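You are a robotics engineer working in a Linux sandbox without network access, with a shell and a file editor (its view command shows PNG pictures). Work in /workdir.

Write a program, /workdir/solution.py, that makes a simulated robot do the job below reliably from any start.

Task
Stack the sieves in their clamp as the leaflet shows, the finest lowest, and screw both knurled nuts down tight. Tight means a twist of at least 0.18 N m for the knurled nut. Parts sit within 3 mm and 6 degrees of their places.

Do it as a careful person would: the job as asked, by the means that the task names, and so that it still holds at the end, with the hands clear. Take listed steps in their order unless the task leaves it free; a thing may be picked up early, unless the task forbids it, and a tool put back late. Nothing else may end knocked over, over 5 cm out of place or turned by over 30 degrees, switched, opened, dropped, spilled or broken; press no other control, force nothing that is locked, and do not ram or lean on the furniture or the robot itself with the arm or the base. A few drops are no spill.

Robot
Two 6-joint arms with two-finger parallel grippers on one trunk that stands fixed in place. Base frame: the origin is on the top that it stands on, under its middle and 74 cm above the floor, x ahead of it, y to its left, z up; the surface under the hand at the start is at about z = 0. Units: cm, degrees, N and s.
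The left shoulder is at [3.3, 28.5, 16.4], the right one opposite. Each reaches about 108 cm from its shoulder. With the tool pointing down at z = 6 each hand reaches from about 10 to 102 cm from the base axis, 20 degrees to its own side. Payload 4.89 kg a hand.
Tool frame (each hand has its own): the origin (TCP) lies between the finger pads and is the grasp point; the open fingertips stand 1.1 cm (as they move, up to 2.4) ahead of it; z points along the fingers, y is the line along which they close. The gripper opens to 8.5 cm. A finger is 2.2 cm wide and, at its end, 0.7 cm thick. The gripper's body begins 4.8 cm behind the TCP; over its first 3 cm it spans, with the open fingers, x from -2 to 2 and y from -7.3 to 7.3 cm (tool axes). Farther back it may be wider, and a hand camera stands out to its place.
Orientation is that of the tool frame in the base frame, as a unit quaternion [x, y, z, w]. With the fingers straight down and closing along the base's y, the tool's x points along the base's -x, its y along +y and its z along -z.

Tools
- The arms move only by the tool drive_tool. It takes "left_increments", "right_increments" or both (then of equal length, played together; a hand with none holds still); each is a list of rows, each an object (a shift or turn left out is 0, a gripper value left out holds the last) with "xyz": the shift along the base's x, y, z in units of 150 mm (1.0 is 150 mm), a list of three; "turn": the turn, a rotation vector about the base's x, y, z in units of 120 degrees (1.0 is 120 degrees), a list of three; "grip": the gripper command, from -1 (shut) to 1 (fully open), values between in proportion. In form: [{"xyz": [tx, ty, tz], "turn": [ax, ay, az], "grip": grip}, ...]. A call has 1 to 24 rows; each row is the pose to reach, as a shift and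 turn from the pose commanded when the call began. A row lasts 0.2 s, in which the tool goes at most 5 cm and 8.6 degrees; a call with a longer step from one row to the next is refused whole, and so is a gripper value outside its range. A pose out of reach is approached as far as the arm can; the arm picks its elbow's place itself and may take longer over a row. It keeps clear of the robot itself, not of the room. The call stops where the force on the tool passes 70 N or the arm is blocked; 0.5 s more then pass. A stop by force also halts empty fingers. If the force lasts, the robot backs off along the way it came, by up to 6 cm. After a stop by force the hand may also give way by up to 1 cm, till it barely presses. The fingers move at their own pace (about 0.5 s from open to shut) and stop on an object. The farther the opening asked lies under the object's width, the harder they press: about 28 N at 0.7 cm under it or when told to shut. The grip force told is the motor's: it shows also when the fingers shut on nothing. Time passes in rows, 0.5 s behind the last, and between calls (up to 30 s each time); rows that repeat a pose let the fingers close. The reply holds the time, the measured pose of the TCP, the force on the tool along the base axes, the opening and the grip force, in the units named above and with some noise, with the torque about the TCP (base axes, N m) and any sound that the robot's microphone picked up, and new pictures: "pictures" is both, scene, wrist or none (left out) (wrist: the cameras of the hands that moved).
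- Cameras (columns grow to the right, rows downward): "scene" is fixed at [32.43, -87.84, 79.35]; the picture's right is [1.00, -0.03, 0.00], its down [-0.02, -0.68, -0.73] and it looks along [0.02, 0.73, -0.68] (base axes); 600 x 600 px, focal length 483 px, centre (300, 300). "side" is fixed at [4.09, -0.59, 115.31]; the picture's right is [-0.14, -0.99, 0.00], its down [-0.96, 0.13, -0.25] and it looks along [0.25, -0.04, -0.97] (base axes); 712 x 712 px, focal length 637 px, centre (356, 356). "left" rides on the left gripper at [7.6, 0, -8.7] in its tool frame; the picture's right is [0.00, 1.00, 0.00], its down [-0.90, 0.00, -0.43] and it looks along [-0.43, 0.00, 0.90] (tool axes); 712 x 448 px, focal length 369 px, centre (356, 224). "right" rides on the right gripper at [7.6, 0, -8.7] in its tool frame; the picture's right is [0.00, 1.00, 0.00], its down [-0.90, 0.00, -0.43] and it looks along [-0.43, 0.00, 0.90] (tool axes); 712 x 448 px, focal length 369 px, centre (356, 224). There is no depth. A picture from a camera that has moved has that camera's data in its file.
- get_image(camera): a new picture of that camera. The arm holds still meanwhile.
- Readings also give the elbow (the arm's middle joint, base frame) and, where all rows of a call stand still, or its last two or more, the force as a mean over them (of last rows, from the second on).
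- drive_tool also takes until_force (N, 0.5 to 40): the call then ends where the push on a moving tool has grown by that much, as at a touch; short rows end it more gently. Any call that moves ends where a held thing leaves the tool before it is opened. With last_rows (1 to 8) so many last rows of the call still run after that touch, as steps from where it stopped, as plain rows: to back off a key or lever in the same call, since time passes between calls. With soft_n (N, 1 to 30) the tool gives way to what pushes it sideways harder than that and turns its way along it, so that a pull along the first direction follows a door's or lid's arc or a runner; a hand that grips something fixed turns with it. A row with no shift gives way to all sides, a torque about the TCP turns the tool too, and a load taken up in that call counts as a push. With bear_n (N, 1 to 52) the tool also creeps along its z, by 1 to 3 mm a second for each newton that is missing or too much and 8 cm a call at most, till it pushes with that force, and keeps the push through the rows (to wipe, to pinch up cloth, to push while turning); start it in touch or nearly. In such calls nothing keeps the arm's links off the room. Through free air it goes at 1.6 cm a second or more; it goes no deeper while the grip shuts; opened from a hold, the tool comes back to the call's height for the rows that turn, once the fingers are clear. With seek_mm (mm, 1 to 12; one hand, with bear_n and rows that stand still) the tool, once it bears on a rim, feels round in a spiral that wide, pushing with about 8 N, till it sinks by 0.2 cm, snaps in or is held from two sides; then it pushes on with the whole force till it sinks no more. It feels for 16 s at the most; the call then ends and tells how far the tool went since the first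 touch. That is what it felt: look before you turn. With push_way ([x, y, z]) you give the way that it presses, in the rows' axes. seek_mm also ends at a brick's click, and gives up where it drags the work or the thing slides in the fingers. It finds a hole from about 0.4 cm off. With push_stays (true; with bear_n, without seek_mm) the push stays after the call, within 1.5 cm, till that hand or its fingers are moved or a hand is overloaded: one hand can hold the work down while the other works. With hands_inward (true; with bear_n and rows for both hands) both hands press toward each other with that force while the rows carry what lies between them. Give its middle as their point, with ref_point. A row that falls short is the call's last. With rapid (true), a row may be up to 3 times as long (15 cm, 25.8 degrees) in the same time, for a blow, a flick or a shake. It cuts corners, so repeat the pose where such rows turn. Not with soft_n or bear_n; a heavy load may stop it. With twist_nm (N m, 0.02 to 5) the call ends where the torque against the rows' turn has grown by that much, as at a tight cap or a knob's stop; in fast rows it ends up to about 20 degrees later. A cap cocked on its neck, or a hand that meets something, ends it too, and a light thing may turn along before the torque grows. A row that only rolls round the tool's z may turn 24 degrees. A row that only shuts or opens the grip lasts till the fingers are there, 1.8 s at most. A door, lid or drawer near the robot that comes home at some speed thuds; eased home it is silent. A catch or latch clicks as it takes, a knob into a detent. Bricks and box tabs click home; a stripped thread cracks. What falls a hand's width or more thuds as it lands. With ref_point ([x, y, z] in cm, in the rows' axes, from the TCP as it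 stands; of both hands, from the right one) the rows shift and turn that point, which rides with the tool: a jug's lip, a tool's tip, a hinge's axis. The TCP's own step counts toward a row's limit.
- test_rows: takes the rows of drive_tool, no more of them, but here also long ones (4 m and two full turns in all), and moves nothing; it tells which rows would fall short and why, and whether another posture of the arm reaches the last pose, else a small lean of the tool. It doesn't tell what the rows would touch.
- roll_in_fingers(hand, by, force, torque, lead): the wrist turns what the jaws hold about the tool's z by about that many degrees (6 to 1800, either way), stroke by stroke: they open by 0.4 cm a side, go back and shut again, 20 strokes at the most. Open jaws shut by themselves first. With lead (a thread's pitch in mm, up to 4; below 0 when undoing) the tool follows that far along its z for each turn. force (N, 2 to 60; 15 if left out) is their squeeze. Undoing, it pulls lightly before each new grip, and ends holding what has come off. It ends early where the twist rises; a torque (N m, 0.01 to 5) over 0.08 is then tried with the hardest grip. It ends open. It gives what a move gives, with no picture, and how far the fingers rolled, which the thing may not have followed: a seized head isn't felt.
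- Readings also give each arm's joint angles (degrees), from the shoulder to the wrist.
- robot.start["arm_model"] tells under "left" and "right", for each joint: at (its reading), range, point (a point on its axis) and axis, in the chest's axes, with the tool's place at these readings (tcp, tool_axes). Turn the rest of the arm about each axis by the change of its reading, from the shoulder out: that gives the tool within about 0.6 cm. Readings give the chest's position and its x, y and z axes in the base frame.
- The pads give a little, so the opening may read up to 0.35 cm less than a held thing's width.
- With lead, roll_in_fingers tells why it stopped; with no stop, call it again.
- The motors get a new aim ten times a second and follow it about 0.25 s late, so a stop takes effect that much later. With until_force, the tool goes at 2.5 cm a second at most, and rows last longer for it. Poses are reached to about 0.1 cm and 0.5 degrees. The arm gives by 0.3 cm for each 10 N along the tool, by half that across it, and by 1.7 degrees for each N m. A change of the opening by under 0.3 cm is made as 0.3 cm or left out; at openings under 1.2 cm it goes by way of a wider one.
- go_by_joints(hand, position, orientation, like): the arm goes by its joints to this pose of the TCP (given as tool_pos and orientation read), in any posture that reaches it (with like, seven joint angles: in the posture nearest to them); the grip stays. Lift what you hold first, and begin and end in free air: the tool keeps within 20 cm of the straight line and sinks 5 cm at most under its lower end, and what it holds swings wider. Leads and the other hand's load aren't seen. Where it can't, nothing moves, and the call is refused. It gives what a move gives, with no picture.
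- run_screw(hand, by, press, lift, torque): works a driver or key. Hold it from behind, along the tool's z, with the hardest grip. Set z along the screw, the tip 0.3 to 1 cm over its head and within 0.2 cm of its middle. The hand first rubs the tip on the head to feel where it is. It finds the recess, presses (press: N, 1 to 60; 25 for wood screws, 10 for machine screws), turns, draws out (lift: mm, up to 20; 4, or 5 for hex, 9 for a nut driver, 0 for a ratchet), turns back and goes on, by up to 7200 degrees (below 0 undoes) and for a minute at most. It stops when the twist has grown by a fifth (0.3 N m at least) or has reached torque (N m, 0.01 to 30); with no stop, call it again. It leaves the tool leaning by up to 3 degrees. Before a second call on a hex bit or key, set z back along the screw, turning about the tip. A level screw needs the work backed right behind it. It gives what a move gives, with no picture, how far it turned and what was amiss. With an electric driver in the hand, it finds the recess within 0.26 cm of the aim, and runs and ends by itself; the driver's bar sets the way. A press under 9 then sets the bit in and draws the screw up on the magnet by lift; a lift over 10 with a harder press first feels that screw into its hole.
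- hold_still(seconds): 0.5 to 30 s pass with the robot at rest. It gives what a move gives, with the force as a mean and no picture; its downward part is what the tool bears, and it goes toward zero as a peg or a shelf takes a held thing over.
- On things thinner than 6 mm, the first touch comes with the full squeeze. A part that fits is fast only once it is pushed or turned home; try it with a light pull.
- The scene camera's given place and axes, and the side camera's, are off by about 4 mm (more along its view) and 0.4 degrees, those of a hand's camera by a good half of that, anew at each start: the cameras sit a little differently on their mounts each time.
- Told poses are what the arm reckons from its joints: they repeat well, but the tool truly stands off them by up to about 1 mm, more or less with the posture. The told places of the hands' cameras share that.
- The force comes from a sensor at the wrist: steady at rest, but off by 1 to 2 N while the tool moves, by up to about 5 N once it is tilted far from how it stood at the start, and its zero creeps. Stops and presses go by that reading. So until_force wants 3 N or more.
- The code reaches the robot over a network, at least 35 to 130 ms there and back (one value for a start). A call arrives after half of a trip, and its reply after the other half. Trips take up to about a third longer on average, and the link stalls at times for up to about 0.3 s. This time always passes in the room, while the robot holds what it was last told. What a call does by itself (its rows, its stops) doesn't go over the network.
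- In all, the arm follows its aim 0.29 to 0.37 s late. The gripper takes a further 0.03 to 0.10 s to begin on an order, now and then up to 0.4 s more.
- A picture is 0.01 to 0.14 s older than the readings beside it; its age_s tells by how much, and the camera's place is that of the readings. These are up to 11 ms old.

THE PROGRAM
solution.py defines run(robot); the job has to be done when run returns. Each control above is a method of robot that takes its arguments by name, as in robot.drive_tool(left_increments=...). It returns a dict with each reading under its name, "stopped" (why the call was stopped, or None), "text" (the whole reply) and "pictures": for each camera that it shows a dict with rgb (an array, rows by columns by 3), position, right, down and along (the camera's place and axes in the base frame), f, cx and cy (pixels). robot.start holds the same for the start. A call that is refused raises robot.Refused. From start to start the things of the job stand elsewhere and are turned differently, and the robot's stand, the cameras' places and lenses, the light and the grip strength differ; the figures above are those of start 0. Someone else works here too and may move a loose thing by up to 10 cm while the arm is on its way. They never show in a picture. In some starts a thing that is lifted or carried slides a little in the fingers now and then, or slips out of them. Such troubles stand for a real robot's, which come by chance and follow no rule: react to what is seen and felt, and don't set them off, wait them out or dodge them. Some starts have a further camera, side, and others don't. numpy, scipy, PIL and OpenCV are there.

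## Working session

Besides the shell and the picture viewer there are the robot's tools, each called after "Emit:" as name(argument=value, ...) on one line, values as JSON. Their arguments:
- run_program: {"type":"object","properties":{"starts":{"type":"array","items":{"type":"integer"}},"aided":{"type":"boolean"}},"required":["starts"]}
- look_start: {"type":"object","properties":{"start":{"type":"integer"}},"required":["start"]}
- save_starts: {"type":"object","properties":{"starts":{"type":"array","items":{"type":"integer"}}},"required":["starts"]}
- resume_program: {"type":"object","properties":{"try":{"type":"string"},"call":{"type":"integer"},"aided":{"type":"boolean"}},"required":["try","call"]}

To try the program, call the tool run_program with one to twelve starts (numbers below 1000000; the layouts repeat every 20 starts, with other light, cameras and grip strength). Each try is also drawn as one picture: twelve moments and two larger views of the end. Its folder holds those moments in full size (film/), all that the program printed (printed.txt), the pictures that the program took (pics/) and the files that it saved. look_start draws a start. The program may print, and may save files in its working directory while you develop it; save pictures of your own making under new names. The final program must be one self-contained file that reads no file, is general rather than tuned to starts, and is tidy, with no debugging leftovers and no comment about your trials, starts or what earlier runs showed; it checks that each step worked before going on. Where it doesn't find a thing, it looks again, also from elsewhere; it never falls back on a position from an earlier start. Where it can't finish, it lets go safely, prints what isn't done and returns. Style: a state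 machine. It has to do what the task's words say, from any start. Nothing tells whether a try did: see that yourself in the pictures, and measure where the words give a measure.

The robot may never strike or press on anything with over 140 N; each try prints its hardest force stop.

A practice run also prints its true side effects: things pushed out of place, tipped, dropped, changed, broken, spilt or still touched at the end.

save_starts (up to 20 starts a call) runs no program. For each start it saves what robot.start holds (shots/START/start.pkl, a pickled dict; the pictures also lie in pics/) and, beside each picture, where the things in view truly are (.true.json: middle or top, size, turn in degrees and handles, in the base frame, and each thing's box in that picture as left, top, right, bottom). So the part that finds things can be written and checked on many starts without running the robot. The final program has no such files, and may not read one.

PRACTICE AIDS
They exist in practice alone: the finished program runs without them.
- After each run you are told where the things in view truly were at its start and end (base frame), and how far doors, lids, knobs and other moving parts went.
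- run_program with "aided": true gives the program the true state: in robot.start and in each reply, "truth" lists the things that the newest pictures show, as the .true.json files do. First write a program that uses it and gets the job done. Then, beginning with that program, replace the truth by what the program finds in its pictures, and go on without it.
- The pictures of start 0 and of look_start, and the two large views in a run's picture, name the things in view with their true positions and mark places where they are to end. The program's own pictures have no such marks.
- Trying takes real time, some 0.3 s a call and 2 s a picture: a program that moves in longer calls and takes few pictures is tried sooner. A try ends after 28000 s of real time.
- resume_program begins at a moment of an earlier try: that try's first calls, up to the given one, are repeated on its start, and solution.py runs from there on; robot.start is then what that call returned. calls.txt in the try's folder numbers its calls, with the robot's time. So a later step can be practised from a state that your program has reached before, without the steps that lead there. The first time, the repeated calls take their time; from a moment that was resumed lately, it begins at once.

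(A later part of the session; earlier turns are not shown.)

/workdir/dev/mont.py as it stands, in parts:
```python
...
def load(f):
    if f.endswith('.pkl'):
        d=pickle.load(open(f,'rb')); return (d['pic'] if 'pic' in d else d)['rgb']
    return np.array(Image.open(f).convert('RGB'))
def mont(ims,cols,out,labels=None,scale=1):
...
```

Emit:
run_program(starts=[1,2,3,8], aided=true)

```text
start 1: the program ran to its end; ended at 47 s after 18 calls; force stops 0; side effects: none; picture: runs/007_start1/film.png
truly, at the start (base frame, cm): sieve clamp middle [26.7, 0.6, 11.9], turned -107.0 degrees; collecting pan middle [21.0, 15.9, 1.3], turned -81.0 degrees; purple sieve middle [37.1, -26.2, 1.3], turned -101.0 degrees; blue sieve middle [39.0, 37.0, 1.3], turned -108.0 degrees; teal sieve middle [14.1, -24.4, 1.3], turned -125.0 degrees; green sieve middle [24.2, 25.4, 1.3], turned -94.0 degrees; yellow sieve middle [27.0, -16.0, 1.3], turned -80.0 degrees; orange sieve middle [34.1, 23.2, 1.3], turned -83.0 degrees; red sieve middle [28.8, -26.3, 1.3], turned -81.0 degrees; sieve lid middle [15.4, 27.1, 1.2], turned -56.0 degrees; clamp bar middle [41.7, 12.1, 0.7], turned -84.0 degrees; thick washer middle [27.7, 17.8, 0.5], turned -87.0 degrees; thick washer middle [38.7, -12.4, 0.5], turned -70.0 degrees; knurled nut middle [40.9, -18.9, 0.8], turned 156.0 degrees; knurled nut middle [47.7, -17.8, 0.8], turned 170.0 degrees; leaflet middle [59.4, 7.9, 13.3], turned -79.0 degrees
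truly, at the end (base frame, cm): sieve clamp middle [26.7, 0.6, 11.9], turned -107.0 degrees; collecting pan middle [17.7, 9.2, 1.3], turned -79.0 degrees; purple sieve middle [37.1, -26.2, 1.3], turned -101.0 degrees; blue sieve middle [39.0, 37.0, 1.3], turned -108.0 degrees; teal sieve middle [14.1, -24.4, 1.3], turned -125.0 degrees; green sieve middle [24.2, 25.4, 1.3], turned -94.0 degrees; yellow sieve middle [27.0, -16.0, 1.3], turned -80.0 degrees; orange sieve middle [34.1, 23.2, 1.3], turned -83.0 degrees; red sieve middle [28.8, -26.3, 1.3], turned -81.0 degrees; sieve lid middle [15.4, 27.1, 1.2], turned -56.0 degrees; clamp bar middle [41.7, 12.1, 0.7], turned -84.0 degrees; thick washer middle [27.7, 17.8, 0.5], turned -87.0 degrees; thick washer middle [38.7, -12.4, 0.5], turned -70.0 degrees; knurled nut middle [40.9, -18.9, 0.8], turned 156.0 degrees; knurled nut middle [47.7, -17.8, 0.8], turned 170.0 degrees; leaflet middle [59.4, 7.9, 13.3], turned -79.0 degrees
real 56 s, 18 calls

start 2: the program ran to its end; ended at 55 s after 19 calls; force stops 0; side effects: none; picture: runs/007_start2/film.png
truly, at the start (base frame, cm): sieve clamp middle [24.6, -9.7, 11.9], turned -115.0 degrees; collecting pan middle [18.1, 6.9, 1.3], turned -89.0 degrees; purple sieve middle [44.3, -26.2, 1.3], turned -140.0 degrees; blue sieve middle [42.4, 17.6, 1.3], turned -99.0 degrees; teal sieve middle [37.8, -41.1, 1.3], turned -88.0 degrees; green sieve middle [19.4, 15.8, 1.3], turned -72.0 degrees; yellow sieve middle [18.3, -26.0, 1.3], turned -94.0 degrees; orange sieve middle [30.9, 14.8, 1.3], turned -99.0 degrees; red sieve middle [25.5, -35.8, 1.3], turned -64.0 degrees; sieve lid middle [20.1, 27.9, 1.2], turned -87.0 degrees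; clamp bar middle [43.3, -3.3, 0.7], turned -125.0 degrees; thick washer middle [28.3, 5.3, 0.5], turned -82.0 degrees; thick washer middle [28.8, -27.4, 0.5], turned -101.0 degrees; knurled nut middle [42.7, -18.7, 0.8], turned 141.0 degrees; knurled nut middle [46.1, -36.8, 0.8], turned -168.0 degrees; leaflet middle [62.8, -16.3, 13.3], turned -87.0 degrees
truly, at the end (base frame, cm): sieve clamp middle [24.6, -9.7, 11.9], turned -115.0 degrees; collecting pan middle [18.1, 6.9, 1.3], turned -89.0 degrees; purple sieve middle [44.3, -26.2, 1.3], turned -140.0 degrees; blue sieve middle [42.4, 17.6, 1.3], turned -99.0 degrees; teal sieve middle [37.8, -41.1, 1.3], turned -88.0 degrees; green sieve middle [19.4, 15.8, 1.3], turned -72.0 degrees; yellow sieve middle [18.3, -26.0, 1.3], turned -94.0 degrees; orange sieve middle [30.9, 14.8, 1.3], turned -99.0 degrees; red sieve middle [25.5, -35.8, 1.3], turned -64.0 degrees; sieve lid middle [20.1, 27.9, 1.2], turned -87.0 degrees; clamp bar middle [43.3, -3.3, 0.7], turned -125.0 degrees; thick washer middle [28.3, 5.3, 0.5], turned -82.0 degrees; thick washer middle [28.8, -27.4, 0.5], turned -101.0 degrees; knurled nut middle [42.7, -18.7, 0.8], turned 141.0 degrees; knurled nut middle [46.1, -36.8, 0.8], turned -168.0 degrees; leaflet middle [62.8, -16.3, 13.3], turned -87.0 degrees
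real 60 s, 19 calls

start 3: the program ran to its end; ended at 50 s after 19 calls; force stops 0; side effects: none; picture: runs/007_start3/film.png
truly, at the start (base frame, cm): sieve clamp middle [26.5, -14.5, 11.9], turned -126.0 degrees; collecting pan middle [21.4, 1.1, 1.3], turned -78.0 degrees; purple sieve middle [39.3, -39.7, 1.3], turned -96.0 degrees; blue sieve middle [36.1, 22.0, 1.3], turned -103.0 degrees; teal sieve middle [35.2, -52.8, 1.3], turned -68.0 degrees; green sieve middle [22.1, 13.5, 1.3], turned -102.0 degrees; yellow sieve middle [24.2, -30.7, 1.3], turned -68.0 degrees; orange sieve middle [35.1, 8.9, 1.3], turned -92.0 degrees; red sieve middle [29.7, -41.3, 1.3], turned -99.0 degrees; sieve lid middle [13.3, 19.6, 1.2], turned -129.0 degrees; clamp bar middle [43.2, 3.6, 0.7], turned -96.0 degrees; thick washer middle [29.0, -0.9, 0.5], turned -77.0 degrees; thick washer middle [35.3, -30.2, 0.5], turned -65.0 degrees; knurled nut middle [42.0, -29.2, 0.8], turned 177.0 degrees; knurled nut middle [52.3, -33.1, 0.8], turned -164.0 degrees; leaflet middle [61.9, -5.5, 13.3], turned -90.0 degrees
truly, at the end (base frame, cm): sieve clamp middle [26.5, -14.5, 11.9], turned -126.0 degrees; collecting pan middle [21.4, 1.1, 1.3], turned -78.0 degrees; purple sieve middle [39.3, -39.7, 1.3], turned -96.0 degrees; blue sieve middle [36.1, 22.0, 1.3], turned -103.0 degrees; teal sieve middle [35.2, -52.8, 1.3], turned -68.0 degrees; green sieve middle [22.1, 13.5, 1.3], turned -102.0 degrees; yellow sieve middle [24.2, -30.7, 1.3], turned -68.0 degrees; orange sieve middle [35.1, 8.9, 1.3], turned -92.0 degrees; red sieve middle [29.7, -41.3, 1.3], turned -99.0 degrees; sieve lid middle [13.3, 19.6, 1.2], turned -129.0 degrees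; clamp bar middle [43.2, 3.6, 0.7], turned -96.0 degrees; thick washer middle [29.0, -0.9, 0.5], turned -77.0 degrees; thick washer middle [35.3, -30.2, 0.5], turned -65.0 degrees; knurled nut middle [42.0, -29.2, 0.8], turned 177.0 degrees; knurled nut middle [52.3, -33.1, 0.8], turned -164.0 degrees; leaflet middle [61.9, -5.5, 13.3], turned -90.0 degrees
real 57 s, 19 calls

start 8: the program ran to its end; ended at 53 s after 18 calls; force stops 0; side effects: none; picture: runs/007_start8/film.png
truly, at the start (base frame, cm): sieve clamp middle [31.0, -20.5, 11.9], turned -96.0 degrees; collecting pan middle [12.8, -8.9, 1.3], turned -61.0 degrees; purple sieve middle [34.2, -44.4, 1.3], turned -103.0 degrees; blue sieve middle [33.0, 17.2, 1.3], turned -107.0 degrees; teal sieve middle [19.5, -54.9, 1.3], turned -123.0 degrees; green sieve middle [22.5, 5.8, 1.3], turned -108.0 degrees; yellow sieve middle [11.8, -30.6, 1.3], turned -99.0 degrees; orange sieve middle [32.7, 5.4, 1.3], turned -51.0 degrees; red sieve middle [19.3, -42.4, 1.3], turned -92.0 degrees; sieve lid middle [12.0, 10.1, 1.2], turned -107.0 degrees; clamp bar middle [42.9, 4.6, 0.7], turned -97.0 degrees; thick washer middle [45.5, -8.6, 0.5], turned -111.0 degrees; thick washer middle [21.4, -34.6, 0.5], turned -75.0 degrees; knurled nut middle [48.2, -36.0, 0.8], turned -161.0 degrees; knurled nut middle [43.5, -47.9, 0.8], turned -151.0 degrees; leaflet middle [61.9, -10.4, 13.3], turned -97.0 degrees
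truly, at the end (base frame, cm): sieve clamp middle [31.0, -20.5, 11.9], turned -96.0 degrees; collecting pan middle [12.8, -8.9, 1.3], turned -61.0 degrees; purple sieve middle [34.2, -44.4, 1.3], turned -103.0 degrees; blue sieve middle [33.0, 17.2, 1.3], turned -107.0 degrees; teal sieve middle [19.5, -54.9, 1.3], turned -123.0 degrees; green sieve middle [22.5, 5.8, 1.3], turned -108.0 degrees; yellow sieve middle [11.8, -30.6, 1.3], turned -99.0 degrees; orange sieve middle [32.7, 5.4, 1.3], turned -51.0 degrees; red sieve middle [19.3, -42.4, 1.3], turned -92.0 degrees; sieve lid middle [12.0, 10.1, 1.2], turned -107.0 degrees; clamp bar middle [42.9, 4.6, 0.7], turned -97.0 degrees; thick washer middle [45.5, -8.6, 0.5], turned -111.0 degrees; thick washer middle [21.4, -34.6, 0.5], turned -75.0 degrees; knurled nut middle [48.2, -36.0, 0.8], turned -161.0 degrees; knurled nut middle [43.5, -47.9, 0.8], turned -151.0 degrees; leaflet middle [61.9, -10.4, 13.3], turned -97.0 degrees
real 61 s, 18 calls
```

```bash
cd /workdir; ls runs; ls -la --time-style=full-iso runs/*/log.pkl
```

```text
003_start14
004_start0
005_start0
006_start12
007_start1
007_start2
007_start3
007_start8
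-rw-r--r-- 1 agent agent  98170 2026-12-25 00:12:53.995622766 +0000 runs/007_start1/log.pkl
-rw-r--r-- 1 agent agent 105091 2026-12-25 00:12:52.931622727 +0000 runs/007_start2/log.pkl
-rw-r--r-- 1 agent agent 103182 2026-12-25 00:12:53.247622739 +0000 runs/007_start3/log.pkl
-rw-r--r-- 1 agent agent 100607 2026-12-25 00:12:59.135622954 +0000 runs/007_start8/log.pkl
```

Emit:
run_program(starts=[24,25,26,27,30,31,35,57], aided=true)

```text
start 24: the program ran to its end; ended at 51 s after 19 calls; force stops 0; side effects: none; picture: runs/008_start24/film.png
truly, at the start (base frame, cm): sieve clamp middle [24.5, 0.6, 11.9], turned -94.0 degrees; collecting pan middle [36.5, 8.3, 1.3], turned -86.0 degrees; purple sieve middle [39.7, -24.6, 1.3], turned -112.0 degrees; blue sieve middle [28.7, 33.7, 1.3], turned -111.0 degrees; teal sieve middle [37.0, -35.7, 1.3], turned -65.0 degrees; green sieve middle [12.6, 19.0, 1.3], turned -67.0 degrees; yellow sieve middle [24.1, -16.9, 1.3], turned -91.0 degrees; orange sieve middle [23.6, 23.8, 1.3], turned -102.0 degrees; red sieve middle [17.2, -27.8, 1.3], turned -86.0 degrees; sieve lid middle [14.8, 29.4, 1.2], turned -108.0 degrees; clamp bar middle [44.5, 14.3, 0.7], turned -83.0 degrees; thick washer middle [23.0, 16.1, 0.5], turned -109.0 degrees; thick washer middle [40.5, -7.3, 0.5], turned -118.0 degrees; knurled nut middle [47.5, -12.3, 0.8], turned -165.0 degrees; knurled nut middle [39.5, -16.8, 0.8], turned -168.0 degrees; leaflet middle [63.1, 3.6, 13.3], turned -89.0 degrees
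truly, at the end (base frame, cm): sieve clamp middle [24.5, 0.6, 11.9], turned -94.0 degrees; collecting pan middle [36.5, 8.3, 1.3], turned -86.0 degrees; purple sieve middle [39.7, -24.6, 1.3], turned -112.0 degrees; blue sieve middle [28.7, 33.7, 1.3], turned -111.0 degrees; teal sieve middle [37.0, -35.7, 1.3], turned -65.0 degrees; green sieve middle [12.6, 19.0, 1.3], turned -67.0 degrees; yellow sieve middle [24.1, -16.9, 1.3], turned -91.0 degrees; orange sieve middle [23.6, 23.8, 1.3], turned -102.0 degrees; red sieve middle [17.2, -27.8, 1.3], turned -86.0 degrees; sieve lid middle [14.8, 29.4, 1.2], turned -108.0 degrees; clamp bar middle [44.5, 14.3, 0.7], turned -83.0 degrees; thick washer middle [23.0, 16.1, 0.5], turned -109.0 degrees; thick washer middle [40.5, -7.3, 0.5], turned -118.0 degrees; knurled nut middle [47.5, -12.3, 0.8], turned -165.0 degrees; knurled nut middle [39.5, -16.8, 0.8], turned -168.0 degrees; leaflet middle [63.1, 3.6, 13.3], turned -89.0 degrees
real 52 s, 19 calls

start 25: the program ran to its end; ended at 49 s after 18 calls; force stops 0; side effects: none; picture: runs/008_start25/film.png
truly, at the start (base frame, cm): sieve clamp middle [28.4, -1.4, 11.9], turned -94.0 degrees; collecting pan middle [14.7, 15.3, 1.3], turned -110.0 degrees; purple sieve middle [33.3, -29.9, 1.3], turned -89.0 degrees; blue sieve middle [34.8, 35.0, 1.3], turned -113.0 degrees; teal sieve middle [24.4, -35.1, 1.3], turned -69.0 degrees; green sieve middle [24.7, 29.0, 1.3], turned -80.0 degrees; yellow sieve middle [15.3, -16.4, 1.3], turned -76.0 degrees; orange sieve middle [33.2, 25.7, 1.3], turned -70.0 degrees; red sieve middle [16.0, -24.4, 1.3], turned -87.0 degrees; sieve lid middle [14.7, 24.3, 1.2], turned -79.0 degrees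; clamp bar middle [39.6, 12.3, 0.7], turned -90.0 degrees; thick washer middle [26.0, 17.3, 0.5], turned -102.0 degrees; thick washer middle [30.7, -18.8, 0.5], turned -55.0 degrees; knurled nut middle [37.8, -9.2, 0.8], turned -179.0 degrees; knurled nut middle [49.7, -17.2, 0.8], turned 179.0 degrees; leaflet middle [58.9, 9.9, 13.3], turned -80.0 degrees
truly, at the end (base frame, cm): sieve clamp middle [28.4, -1.4, 11.9], turned -94.0 degrees; collecting pan middle [8.2, 17.4, 1.3], turned -119.0 degrees; purple sieve middle [33.3, -29.9, 1.3], turned -89.0 degrees; blue sieve middle [34.8, 35.0, 1.3], turned -113.0 degrees; teal sieve middle [24.4, -35.1, 1.3], turned -69.0 degrees; green sieve middle [24.7, 29.0, 1.3], turned -80.0 degrees; yellow sieve middle [15.3, -16.4, 1.3], turned -76.0 degrees; orange sieve middle [33.2, 25.7, 1.3], turned -70.0 degrees; red sieve middle [16.0, -24.4, 1.3], turned -87.0 degrees; sieve lid middle [14.7, 24.3, 1.2], turned -79.0 degrees; clamp bar middle [39.6, 12.3, 0.7], turned -90.0 degrees; thick washer middle [26.0, 17.3, 0.5], turned -102.0 degrees; thick washer middle [30.7, -18.8, 0.5], turned -55.0 degrees; knurled nut middle [37.8, -9.2, 0.8], turned -179.0 degrees; knurled nut middle [49.7, -17.2, 0.8], turned 179.0 degrees; leaflet middle [58.9, 9.9, 13.3], turned -80.0 degrees
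real 55 s, 18 calls

start 26: the program ran to its end; ended at 60 s after 20 calls; force stops 0; side effects: none; picture: runs/008_start26/film.png
truly, at the start (base frame, cm): sieve clamp middle [26.8, -10.8, 11.9], turned -96.0 degrees; collecting pan middle [19.3, 5.8, 1.3], turned -118.0 degrees; purple sieve middle [41.3, -35.9, 1.3], turned -140.0 degrees; blue sieve middle [39.2, 27.3, 1.3], turned -102.0 degrees; teal sieve middle [31.0, -48.7, 1.3], turned -92.0 degrees; green sieve middle [23.6, 15.0, 1.3], turned -99.0 degrees; yellow sieve middle [12.0, -17.1, 1.3], turned -51.0 degrees; orange sieve middle [33.8, 12.2, 1.3], turned -100.0 degrees; red sieve middle [13.9, -27.9, 1.3], turned -75.0 degrees; sieve lid middle [14.0, 20.2, 1.2], turned -96.0 degrees; clamp bar middle [42.5, 6.8, 0.7], turned -76.0 degrees; thick washer middle [38.2, -7.6, 0.5], turned -123.0 degrees; thick washer middle [28.6, -26.7, 0.5], turned -123.0 degrees; knurled nut middle [42.4, -20.5, 0.8], turned 159.0 degrees; knurled nut middle [48.3, -27.0, 0.8], turned 163.0 degrees; leaflet middle [60.7, 0.1, 13.3], turned -86.0 degrees
truly, at the end (base frame, cm): sieve clamp middle [26.8, -10.8, 11.9], turned -96.0 degrees; collecting pan middle [19.3, 5.8, 1.3], turned -118.0 degrees; purple sieve middle [41.3, -35.9, 1.3], turned -140.0 degrees; blue sieve middle [39.2, 27.3, 1.3], turned -102.0 degrees; teal sieve middle [31.0, -48.7, 1.3], turned -92.0 degrees; green sieve middle [23.6, 15.0, 1.3], turned -99.0 degrees; yellow sieve middle [12.0, -17.1, 1.3], turned -51.0 degrees; orange sieve middle [33.8, 12.2, 1.3], turned -100.0 degrees; red sieve middle [13.9, -27.9, 1.3], turned -75.0 degrees; sieve lid middle [14.0, 20.2, 1.2], turned -96.0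 degrees; clamp bar middle [42.5, 6.8, 0.7], turned -76.0 degrees; thick washer middle [38.2, -7.6, 0.5], turned -123.0 degrees; thick washer middle [28.6, -26.7, 0.5], turned -123.0 degrees; knurled nut middle [42.4, -20.5, 0.8], turned 159.0 degrees; knurled nut middle [48.3, -27.0, 0.8], turned 163.0 degrees; leaflet middle [60.7, 0.1, 13.3], turned -86.0 degrees
real 54 s, 20 calls

start 27: the program ran to its end; ended at 50 s after 19 calls; force stops 0; side effects: none; picture: runs/008_start27/film.png
truly, at the start (base frame, cm): sieve clamp middle [27.4, -9.9, 11.9], turned -80.0 degrees; collecting pan middle [15.3, 1.8, 1.3], turned -64.0 degrees; purple sieve middle [40.2, -36.8, 1.3], turned -120.0 degrees; blue sieve middle [33.1, 25.3, 1.3], turned -79.0 degrees; teal sieve middle [31.9, -48.6, 1.3], turned -94.0 degrees; green sieve middle [24.6, 7.8, 1.3], turned -102.0 degrees; yellow sieve middle [17.7, -25.7, 1.3], turned -51.0 degrees; orange sieve middle [32.7, 14.7, 1.3], turned -81.0 degrees; red sieve middle [27.9, -38.0, 1.3], turned -67.0 degrees; sieve lid middle [23.7, 22.3, 1.2], turned -85.0 degrees; clamp bar middle [43.5, 14.0, 0.7], turned -110.0 degrees; thick washer middle [37.2, -0.6, 0.5], turned -105.0 degrees; thick washer middle [33.6, -26.7, 0.5], turned -83.0 degrees; knurled nut middle [45.9, -25.8, 0.8], turned -171.0 degrees; knurled nut middle [38.8, -25.4, 0.8], turned 172.0 degrees; leaflet middle [63.0, 1.9, 13.3], turned -98.0 degrees
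truly, at the end (base frame, cm): sieve clamp middle [27.4, -9.9, 11.9], turned -80.0 degrees; collecting pan middle [15.3, 1.8, 1.3], turned -64.0 degrees; purple sieve middle [40.2, -36.8, 1.3], turned -120.0 degrees; blue sieve middle [33.1, 25.3, 1.3], turned -79.0 degrees; teal sieve middle [31.9, -48.6, 1.3], turned -94.0 degrees; green sieve middle [24.6, 7.8, 1.3], turned -102.0 degrees; yellow sieve middle [17.7, -25.7, 1.3], turned -51.0 degrees; orange sieve middle [32.7, 14.7, 1.3], turned -81.0 degrees; red sieve middle [27.9, -38.0, 1.3], turned -67.0 degrees; sieve lid middle [23.7, 22.3, 1.2], turned -85.0 degrees; clamp bar middle [43.5, 14.0, 0.7], turned -110.0 degrees; thick washer middle [37.2, -0.6, 0.5], turned -105.0 degrees; thick washer middle [33.6, -26.7, 0.5], turned -83.0 degrees; knurled nut middle [45.9, -25.8, 0.8], turned -171.0 degrees; knurled nut middle [38.8, -25.4, 0.8], turned 172.0 degrees; leaflet middle [63.0, 1.9, 13.3], turned -98.0 degrees
real 50 s, 19 calls

start 30: the program ran to its end; ended at 53 s after 18 calls; force stops 0; side effects: none; picture: runs/008_start30/film.png
truly, at the start (base frame, cm): sieve clamp middle [28.6, -19.5, 11.9], turned -71.0 degrees; collecting pan middle [27.4, -3.9, 1.3], turned -86.0 degrees; purple sieve middle [33.9, -49.1, 1.3], turned -109.0 degrees; blue sieve middle [29.2, 18.6, 1.3], turned -98.0 degrees; teal sieve middle [14.9, -54.3, 1.3], turned -102.0 degrees; green sieve middle [15.8, 5.3, 1.3], turned -81.0 degrees; yellow sieve middle [21.0, -34.5, 1.3], turned -90.0 degrees; orange sieve middle [34.3, 6.5, 1.3], turned -86.0 degrees; red sieve middle [18.7, -44.4, 1.3], turned -68.0 degrees; sieve lid middle [20.8, 15.0, 1.2], turned -112.0 degrees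; clamp bar middle [44.0, 1.4, 0.7], turned -93.0 degrees; thick washer middle [40.9, -14.6, 0.5], turned -72.0 degrees; thick washer middle [36.6, -35.0, 0.5], turned -101.0 degrees; knurled nut middle [41.3, -34.3, 0.8], turned 176.0 degrees; knurled nut middle [43.6, -47.9, 0.8], turned 161.0 degrees; leaflet middle [61.5, -17.6, 13.3], turned -93.0 degrees
truly, at the end (base frame, cm): sieve clamp middle [28.6, -19.5, 11.9], turned -71.0 degrees; collecting pan middle [27.4, -3.9, 1.3], turned -86.0 degrees; purple sieve middle [33.9, -49.1, 1.3], turned -109.0 degrees; blue sieve middle [29.2, 18.6, 1.3], turned -98.0 degrees; teal sieve middle [14.9, -54.3, 1.3], turned -102.0 degrees; green sieve middle [15.8, 5.3, 1.3], turned -81.0 degrees; yellow sieve middle [21.0, -34.5, 1.3], turned -90.0 degrees; orange sieve middle [34.3, 6.5, 1.3], turned -86.0 degrees; red sieve middle [18.7, -44.4, 1.3], turned -68.0 degrees; sieve lid middle [20.8, 15.0, 1.2], turned -112.0 degrees; clamp bar middle [44.0, 1.4, 0.7], turned -93.0 degrees; thick washer middle [40.9, -14.6, 0.5], turned -72.0 degrees; thick washer middle [36.6, -35.0, 0.5], turned -101.0 degrees; knurled nut middle [41.3, -34.3, 0.8], turned 176.0 degrees; knurled nut middle [43.6, -47.9, 0.8], turned 161.0 degrees; leaflet middle [61.5, -17.6, 13.3], turned -93.0 degrees
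real 53 s, 18 calls

start 31: the program ran to its end; ended at 50 s after 18 calls; force stops 0; side effects: none; picture: runs/008_start31/film.png
truly, at the start (base frame, cm): sieve clamp middle [25.9, 1.1, 11.9], turned -107.0 degrees; collecting pan middle [21.9, 17.7, 1.3], turned -89.0 degrees; purple sieve middle [39.9, -24.8, 1.3], turned -130.0 degrees; blue sieve middle [32.4, 35.5, 1.3], turned -106.0 degrees; teal sieve middle [14.7, -27.0, 1.3], turned -80.0 degrees; green sieve middle [12.4, 16.5, 1.3], turned -108.0 degrees; yellow sieve middle [23.8, -15.8, 1.3], turned -63.0 degrees; orange sieve middle [34.2, 24.8, 1.3], turned -76.0 degrees; red sieve middle [23.7, -28.6, 1.3], turned -55.0 degrees; sieve lid middle [11.2, 25.7, 1.2], turned -59.0 degrees; clamp bar middle [45.3, 21.7, 0.7], turned -82.0 degrees; thick washer middle [38.5, 4.9, 0.5], turned -69.0 degrees; thick washer middle [43.7, -11.5, 0.5], turned -71.0 degrees; knurled nut middle [38.6, -13.9, 0.8], turned 159.0 degrees; knurled nut middle [47.2, -22.8, 0.8], turned 163.0 degrees; leaflet middle [61.2, 10.5, 13.3], turned -89.0 degrees
truly, at the end (base frame, cm): sieve clamp middle [25.9, 1.1, 11.9], turned -107.0 degrees; collecting pan middle [21.9, 17.7, 1.3], turned -89.0 degrees; purple sieve middle [39.9, -24.8, 1.3], turned -130.0 degrees; blue sieve middle [32.4, 35.5, 1.3], turned -106.0 degrees; teal sieve middle [14.7, -27.0, 1.3], turned -80.0 degrees; green sieve middle [12.4, 16.5, 1.3], turned -108.0 degrees; yellow sieve middle [23.8, -15.8, 1.3], turned -63.0 degrees; orange sieve middle [34.2, 24.8, 1.3], turned -76.0 degrees; red sieve middle [23.7, -28.6, 1.3], turned -55.0 degrees; sieve lid middle [11.2, 25.7, 1.2], turned -59.0 degrees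; clamp bar middle [45.3, 21.7, 0.7], turned -82.0 degrees; thick washer middle [38.5, 4.9, 0.5], turned -69.0 degrees; thick washer middle [43.7, -11.5, 0.5], turned -71.0 degrees; knurled nut middle [38.6, -13.9, 0.8], turned 159.0 degrees; knurled nut middle [47.2, -22.8, 0.8], turned 163.0 degrees; leaflet middle [61.2, 10.5, 13.3], turned -89.0 degrees
real 55 s, 18 calls

start 35: the program ran to its end; ended at 51 s after 18 calls; force stops 0; side effects: none; picture: runs/008_start35/film.png
truly, at the start (base frame, cm): sieve clamp middle [28.8, -0.2, 11.9], turned -116.0 degrees; collecting pan middle [15.6, 15.1, 1.3], turned -83.0 degrees; purple sieve middle [34.1, -27.8, 1.3], turned -129.0 degrees; blue sieve middle [40.3, 36.0, 1.3], turned -145.0 degrees; teal sieve middle [27.0, -37.8, 1.3], turned -73.0 degrees; green sieve middle [22.0, 25.6, 1.3], turned -87.0 degrees; yellow sieve middle [14.0, -8.3, 1.3], turned -93.0 degrees; orange sieve middle [30.4, 24.5, 1.3], turned -84.0 degrees; red sieve middle [21.8, -17.1, 1.3], turned -31.0 degrees; sieve lid middle [24.2, 33.9, 1.2], turned -123.0 degrees; clamp bar middle [42.7, 21.0, 0.7], turned -92.0 degrees; thick washer middle [31.7, 16.0, 0.5], turned -126.0 degrees; thick washer middle [35.0, -18.9, 0.5], turned -77.0 degrees; knurled nut middle [42.0, -10.1, 0.8], turned -161.0 degrees; knurled nut middle [42.1, -20.6, 0.8], turned -154.0 degrees; leaflet middle [59.6, 6.3, 13.3], turned -80.0 degrees
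truly, at the end (base frame, cm): sieve clamp middle [28.8, -0.2, 11.9], turned -116.0 degrees; collecting pan middle [15.6, 15.1, 1.3], turned -83.0 degrees; purple sieve middle [34.1, -27.8, 1.3], turned -129.0 degrees; blue sieve middle [40.3, 36.0, 1.3], turned -145.0 degrees; teal sieve middle [27.0, -37.8, 1.3], turned -73.0 degrees; green sieve middle [22.0, 25.6, 1.3], turned -87.0 degrees; yellow sieve middle [14.0, -8.3, 1.3], turned -93.0 degrees; orange sieve middle [30.4, 24.5, 1.3], turned -84.0 degrees; red sieve middle [21.8, -17.1, 1.3], turned -31.0 degrees; sieve lid middle [24.2, 33.9, 1.2], turned -123.0 degrees; clamp bar middle [42.7, 21.0, 0.7], turned -92.0 degrees; thick washer middle [31.7, 16.0, 0.5], turned -126.0 degrees; thick washer middle [35.0, -18.9, 0.5], turned -77.0 degrees; knurled nut middle [42.0, -10.1, 0.8], turned -161.0 degrees; knurled nut middle [42.1, -20.6, 0.8], turned -154.0 degrees; leaflet middle [59.6, 6.3, 13.3], turned -80.0 degrees
real 55 s, 18 calls

start 57: the program ran to its end; ended at 56 s after 20 calls; force stops 0; side effects: none; picture: runs/008_start57/film.png
truly, at the start (base frame, cm): sieve clamp middle [29.0, 0.4, 11.9], turned -110.0 degrees; collecting pan middle [13.9, 4.6, 1.3], turned -95.0 degrees; purple sieve middle [33.3, -24.3, 1.3], turned -120.0 degrees; blue sieve middle [30.6, 36.1, 1.3], turned -97.0 degrees; teal sieve middle [32.2, -35.1, 1.3], turned -104.0 degrees; green sieve middle [15.6, 14.5, 1.3], turned -95.0 degrees; yellow sieve middle [15.2, -4.3, 1.3], turned -80.0 degrees; orange sieve middle [24.1, 19.7, 1.3], turned -89.0 degrees; red sieve middle [23.0, -19.4, 1.3], turned -73.0 degrees; sieve lid middle [20.7, 36.8, 1.2], turned -116.0 degrees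; clamp bar middle [41.2, 25.3, 0.7], turned -90.0 degrees; thick washer middle [33.5, 20.8, 0.5], turned -103.0 degrees; thick washer middle [32.9, -14.8, 0.5], turned -124.0 degrees; knurled nut middle [40.9, -10.5, 0.8], turned 157.0 degrees; knurled nut middle [40.7, -25.0, 0.8], turned -173.0 degrees; leaflet middle [61.1, 1.7, 13.3], turned -81.0 degrees
truly, at the end (base frame, cm): sieve clamp middle [29.0, 0.4, 11.9], turned -110.0 degrees; collecting pan middle [13.9, 4.6, 1.3], turned -95.0 degrees; purple sieve middle [33.3, -24.3, 1.3], turned -120.0 degrees; blue sieve middle [30.6, 36.1, 1.3], turned -97.0 degrees; teal sieve middle [32.2, -35.1, 1.3], turned -104.0 degrees; green sieve middle [15.6, 14.5, 1.3], turned -95.0 degrees; yellow sieve middle [15.2, -4.3, 1.3], turned -80.0 degrees; orange sieve middle [24.1, 19.7, 1.3], turned -89.0 degrees; red sieve middle [23.0, -19.4, 1.3], turned -73.0 degrees; sieve lid middle [20.7, 36.8, 1.2], turned -116.0 degrees; clamp bar middle [41.2, 25.3, 0.7], turned -90.0 degrees; thick washer middle [33.5, 20.8, 0.5], turned -103.0 degrees; thick washer middle [32.9, -14.8, 0.5], turned -124.0 degrees; knurled nut middle [40.9, -10.5, 0.8], turned 157.0 degrees; knurled nut middle [40.7, -25.0, 0.8], turned -173.0 degrees
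real 58 s, 20 calls
```

```bash
cd /workdir; cat > dev/logs.py <<'EOF'
import pickle,os,glob,numpy as np
from PIL import Image
from scipy.spatial.transform import Rotation as Rot
def log(run):
    out=[]
    with open(f'{run}/log.pkl','rb') as f:
        while True:
            try: out.append(pickle.load(f))
            except (EOFError,pickle.UnpicklingError): return out
def shots(run):
    """(n, side, picture with rgb, reply) for each hand picture"""
    for n,name,k,r,t in log(run):
        if isinstance(r,dict):
            for c,p in r['pictures'].items():
                if c in('left','right'):
                    p=dict(p); p['rgb']=np.array(Image.open(f'{run}/pics/{n:03d}_{c}.png').convert('RGB')); yield n,c,p,r
EOF
python3 - <<'EOF'
import sys; sys.path.insert(0,'dev')
from logs import *; from mont import mont
ims=[];lab=[]
for run in ['runs/007_start8','runs/008_start25','runs/008_start35']:
    for n,c,p,r in list(shots(run))[2:6]: ims.append(p['rgb']); lab.append(f'{run[-7:]} {n} {c}')
mont(ims,3,'pics/m.png',lab,0.85)
EOF
```

```text
Traceback (most recent call last):
  File "<stdin>", line 5, in <module>
  File "/workdir/dev/logs.py", line 16, in shots
    p=dict(p); p['rgb']=np.array(Image.open(f'{run}/pics/{n:03d}_{c}.png').convert('RGB')); yield n,c,p,r
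                                 ~~~~~~~~~~^^^^^^^^^^^^^^^^^^^^^^^^^^^^^^^
    fp = builtins.open(filename, "rb")
FileNotFoundError: [Errno 2] No such file or directory: 'runs/007_start8/pics/004_left.png'
```

View /workdir/pics/m.png

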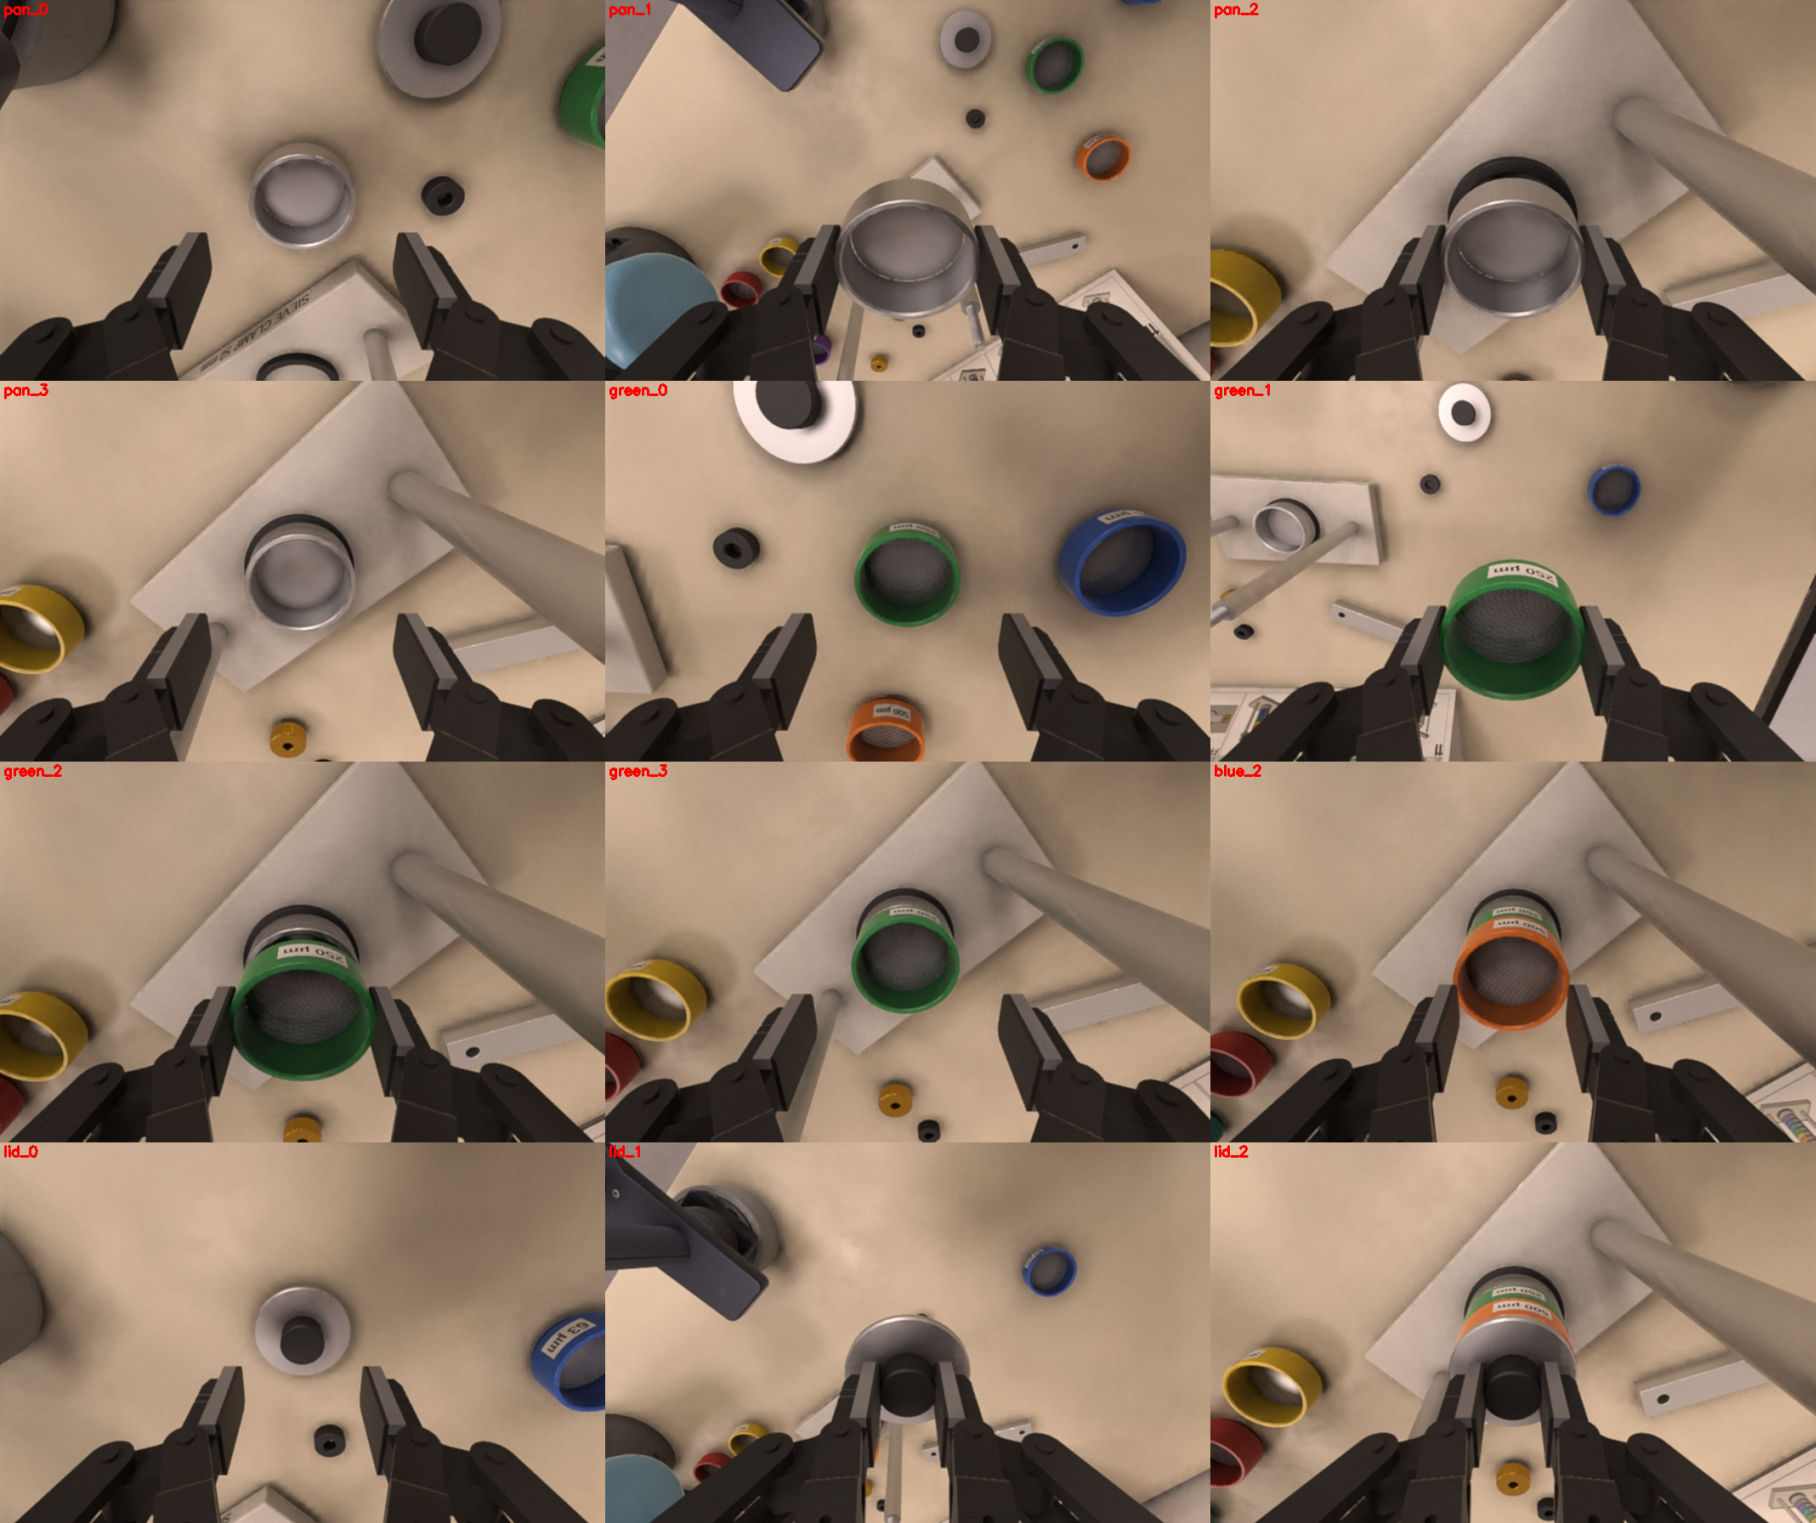

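```bash
cd /workdir; ls runs/007_start8/pics | tr '\n' ' '; cat runs/007_start8/calls.txt | head -20; python3 - <<'EOF'
import sys; sys.path.insert(0,'dev')
from logs import *
for n,name,k,r,t in log('runs/007_start8'): print(n,name,list(r['pictures']),r['time_s'],round(t,1))
EOF
```

```text
000_left.json 000_left.png 000_right.json 000_right.png 000_scene.json 000_scene.png 000_side.json 000_side.png 003_right.json 003_right.png 005_left.json 005_left.png 006_left.json 006_left.png 009_right.json 009_right.png 010_right.json 010_right.png 011_right.json 011_right.png 013_right.json 013_right.png 014_right.json 014_right.png 017_left.json 017_left.png 019_left.json 019_left.png 020_left.json 020_left.png 022_left.json 022_left.png 023_left.json 023_left.png 025_left.json 025_left.png 1 1.1 s drive_tool
2 2.5 s drive_tool
3 5.6 s drive_tool
4 7.5 s drive_tool
5 9.7 s drive_tool
6 12.0 s drive_tool
7 14.2 s drive_tool
8 16.7 s drive_tool
9 20.4 s drive_tool
10 25.1 s drive_tool
11 27.6 s drive_tool
12 30.0 s drive_tool
13 34.7 s drive_tool
14 38.2 s drive_tool
15 41.9 s drive_tool
16 46.7 s drive_tool
17 49.6 s drive_tool
18 53.4 s drive_tool
0 start ['scene', 'right', 'left', 'side'] 0.0 0.0
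1 drive_tool [] 1.1 1.3
2 drive_tool [] 2.5 2.9
3 drive_tool ['right'] 5.6 7.0
4 drive_tool ['left'] 7.5 9.0
5 drive_tool ['left'] 9.7 11.7
6 drive_tool [] 12.0 13.9
7 drive_tool ['right'] 14.2 17.0
8 drive_tool ['right'] 16.7 20.2
9 drive_tool ['right'] 20.4 24.3
10 drive_tool ['right'] 25.1 30.2
11 drive_tool ['right'] 27.6 33.0
12 drive_tool [] 30.0 36.0
13 drive_tool ['left'] 34.7 40.5
14 drive_tool ['left'] 38.2 44.0
15 drive_tool ['left'] 41.9 48.2
16 drive_tool ['left'] 46.7 54.4
17 drive_tool ['left'] 49.6 58.0
18 drive_tool ['left'] 53.4 61.8
```

```bash
cd /workdir; python3 - <<'EOF'
s=open('dev/logs.py').read()
s=s[:s.index('def shots')]+'''def shots(run,only=None):
    """(n, side, picture with rgb, reply) for each hand picture"""
    files={c:sorted(glob.glob(f'{run}/pics/*_{c}.png'),key=lambda f:int(os.path.basename(f).split('_')[0])) for c in('left','right')}
    idx={'left':0,'right':0}
    for n,name,k,r,t in log(run):
        if isinstance(r,dict):
            for c,p in r['pictures'].items():
                if c in idx:
                    idx[c]+=1
                    if only is not None and n not in only: continue
                    p=dict(p); p['rgb']=np.array(Image.open(files[c][idx[c]-1]).convert('RGB')); yield n,c,p,r
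'''
open('dev/logs.py','w').write(s)
import sys; sys.path.insert(0,'dev')
from logs import *; from mont import mont
ims=[];lab=[]
for run in ['runs/007_start8','runs/008_start25','runs/008_start35']:
    for n,c,p,r in list(shots(run))[2:6]: ims.append(p['rgb']); lab.append(f'{run[-7:]} {n} {c}')
mont(ims,3,'pics/m.png',lab,0.85)
EOF
```

```text
(no output)
```

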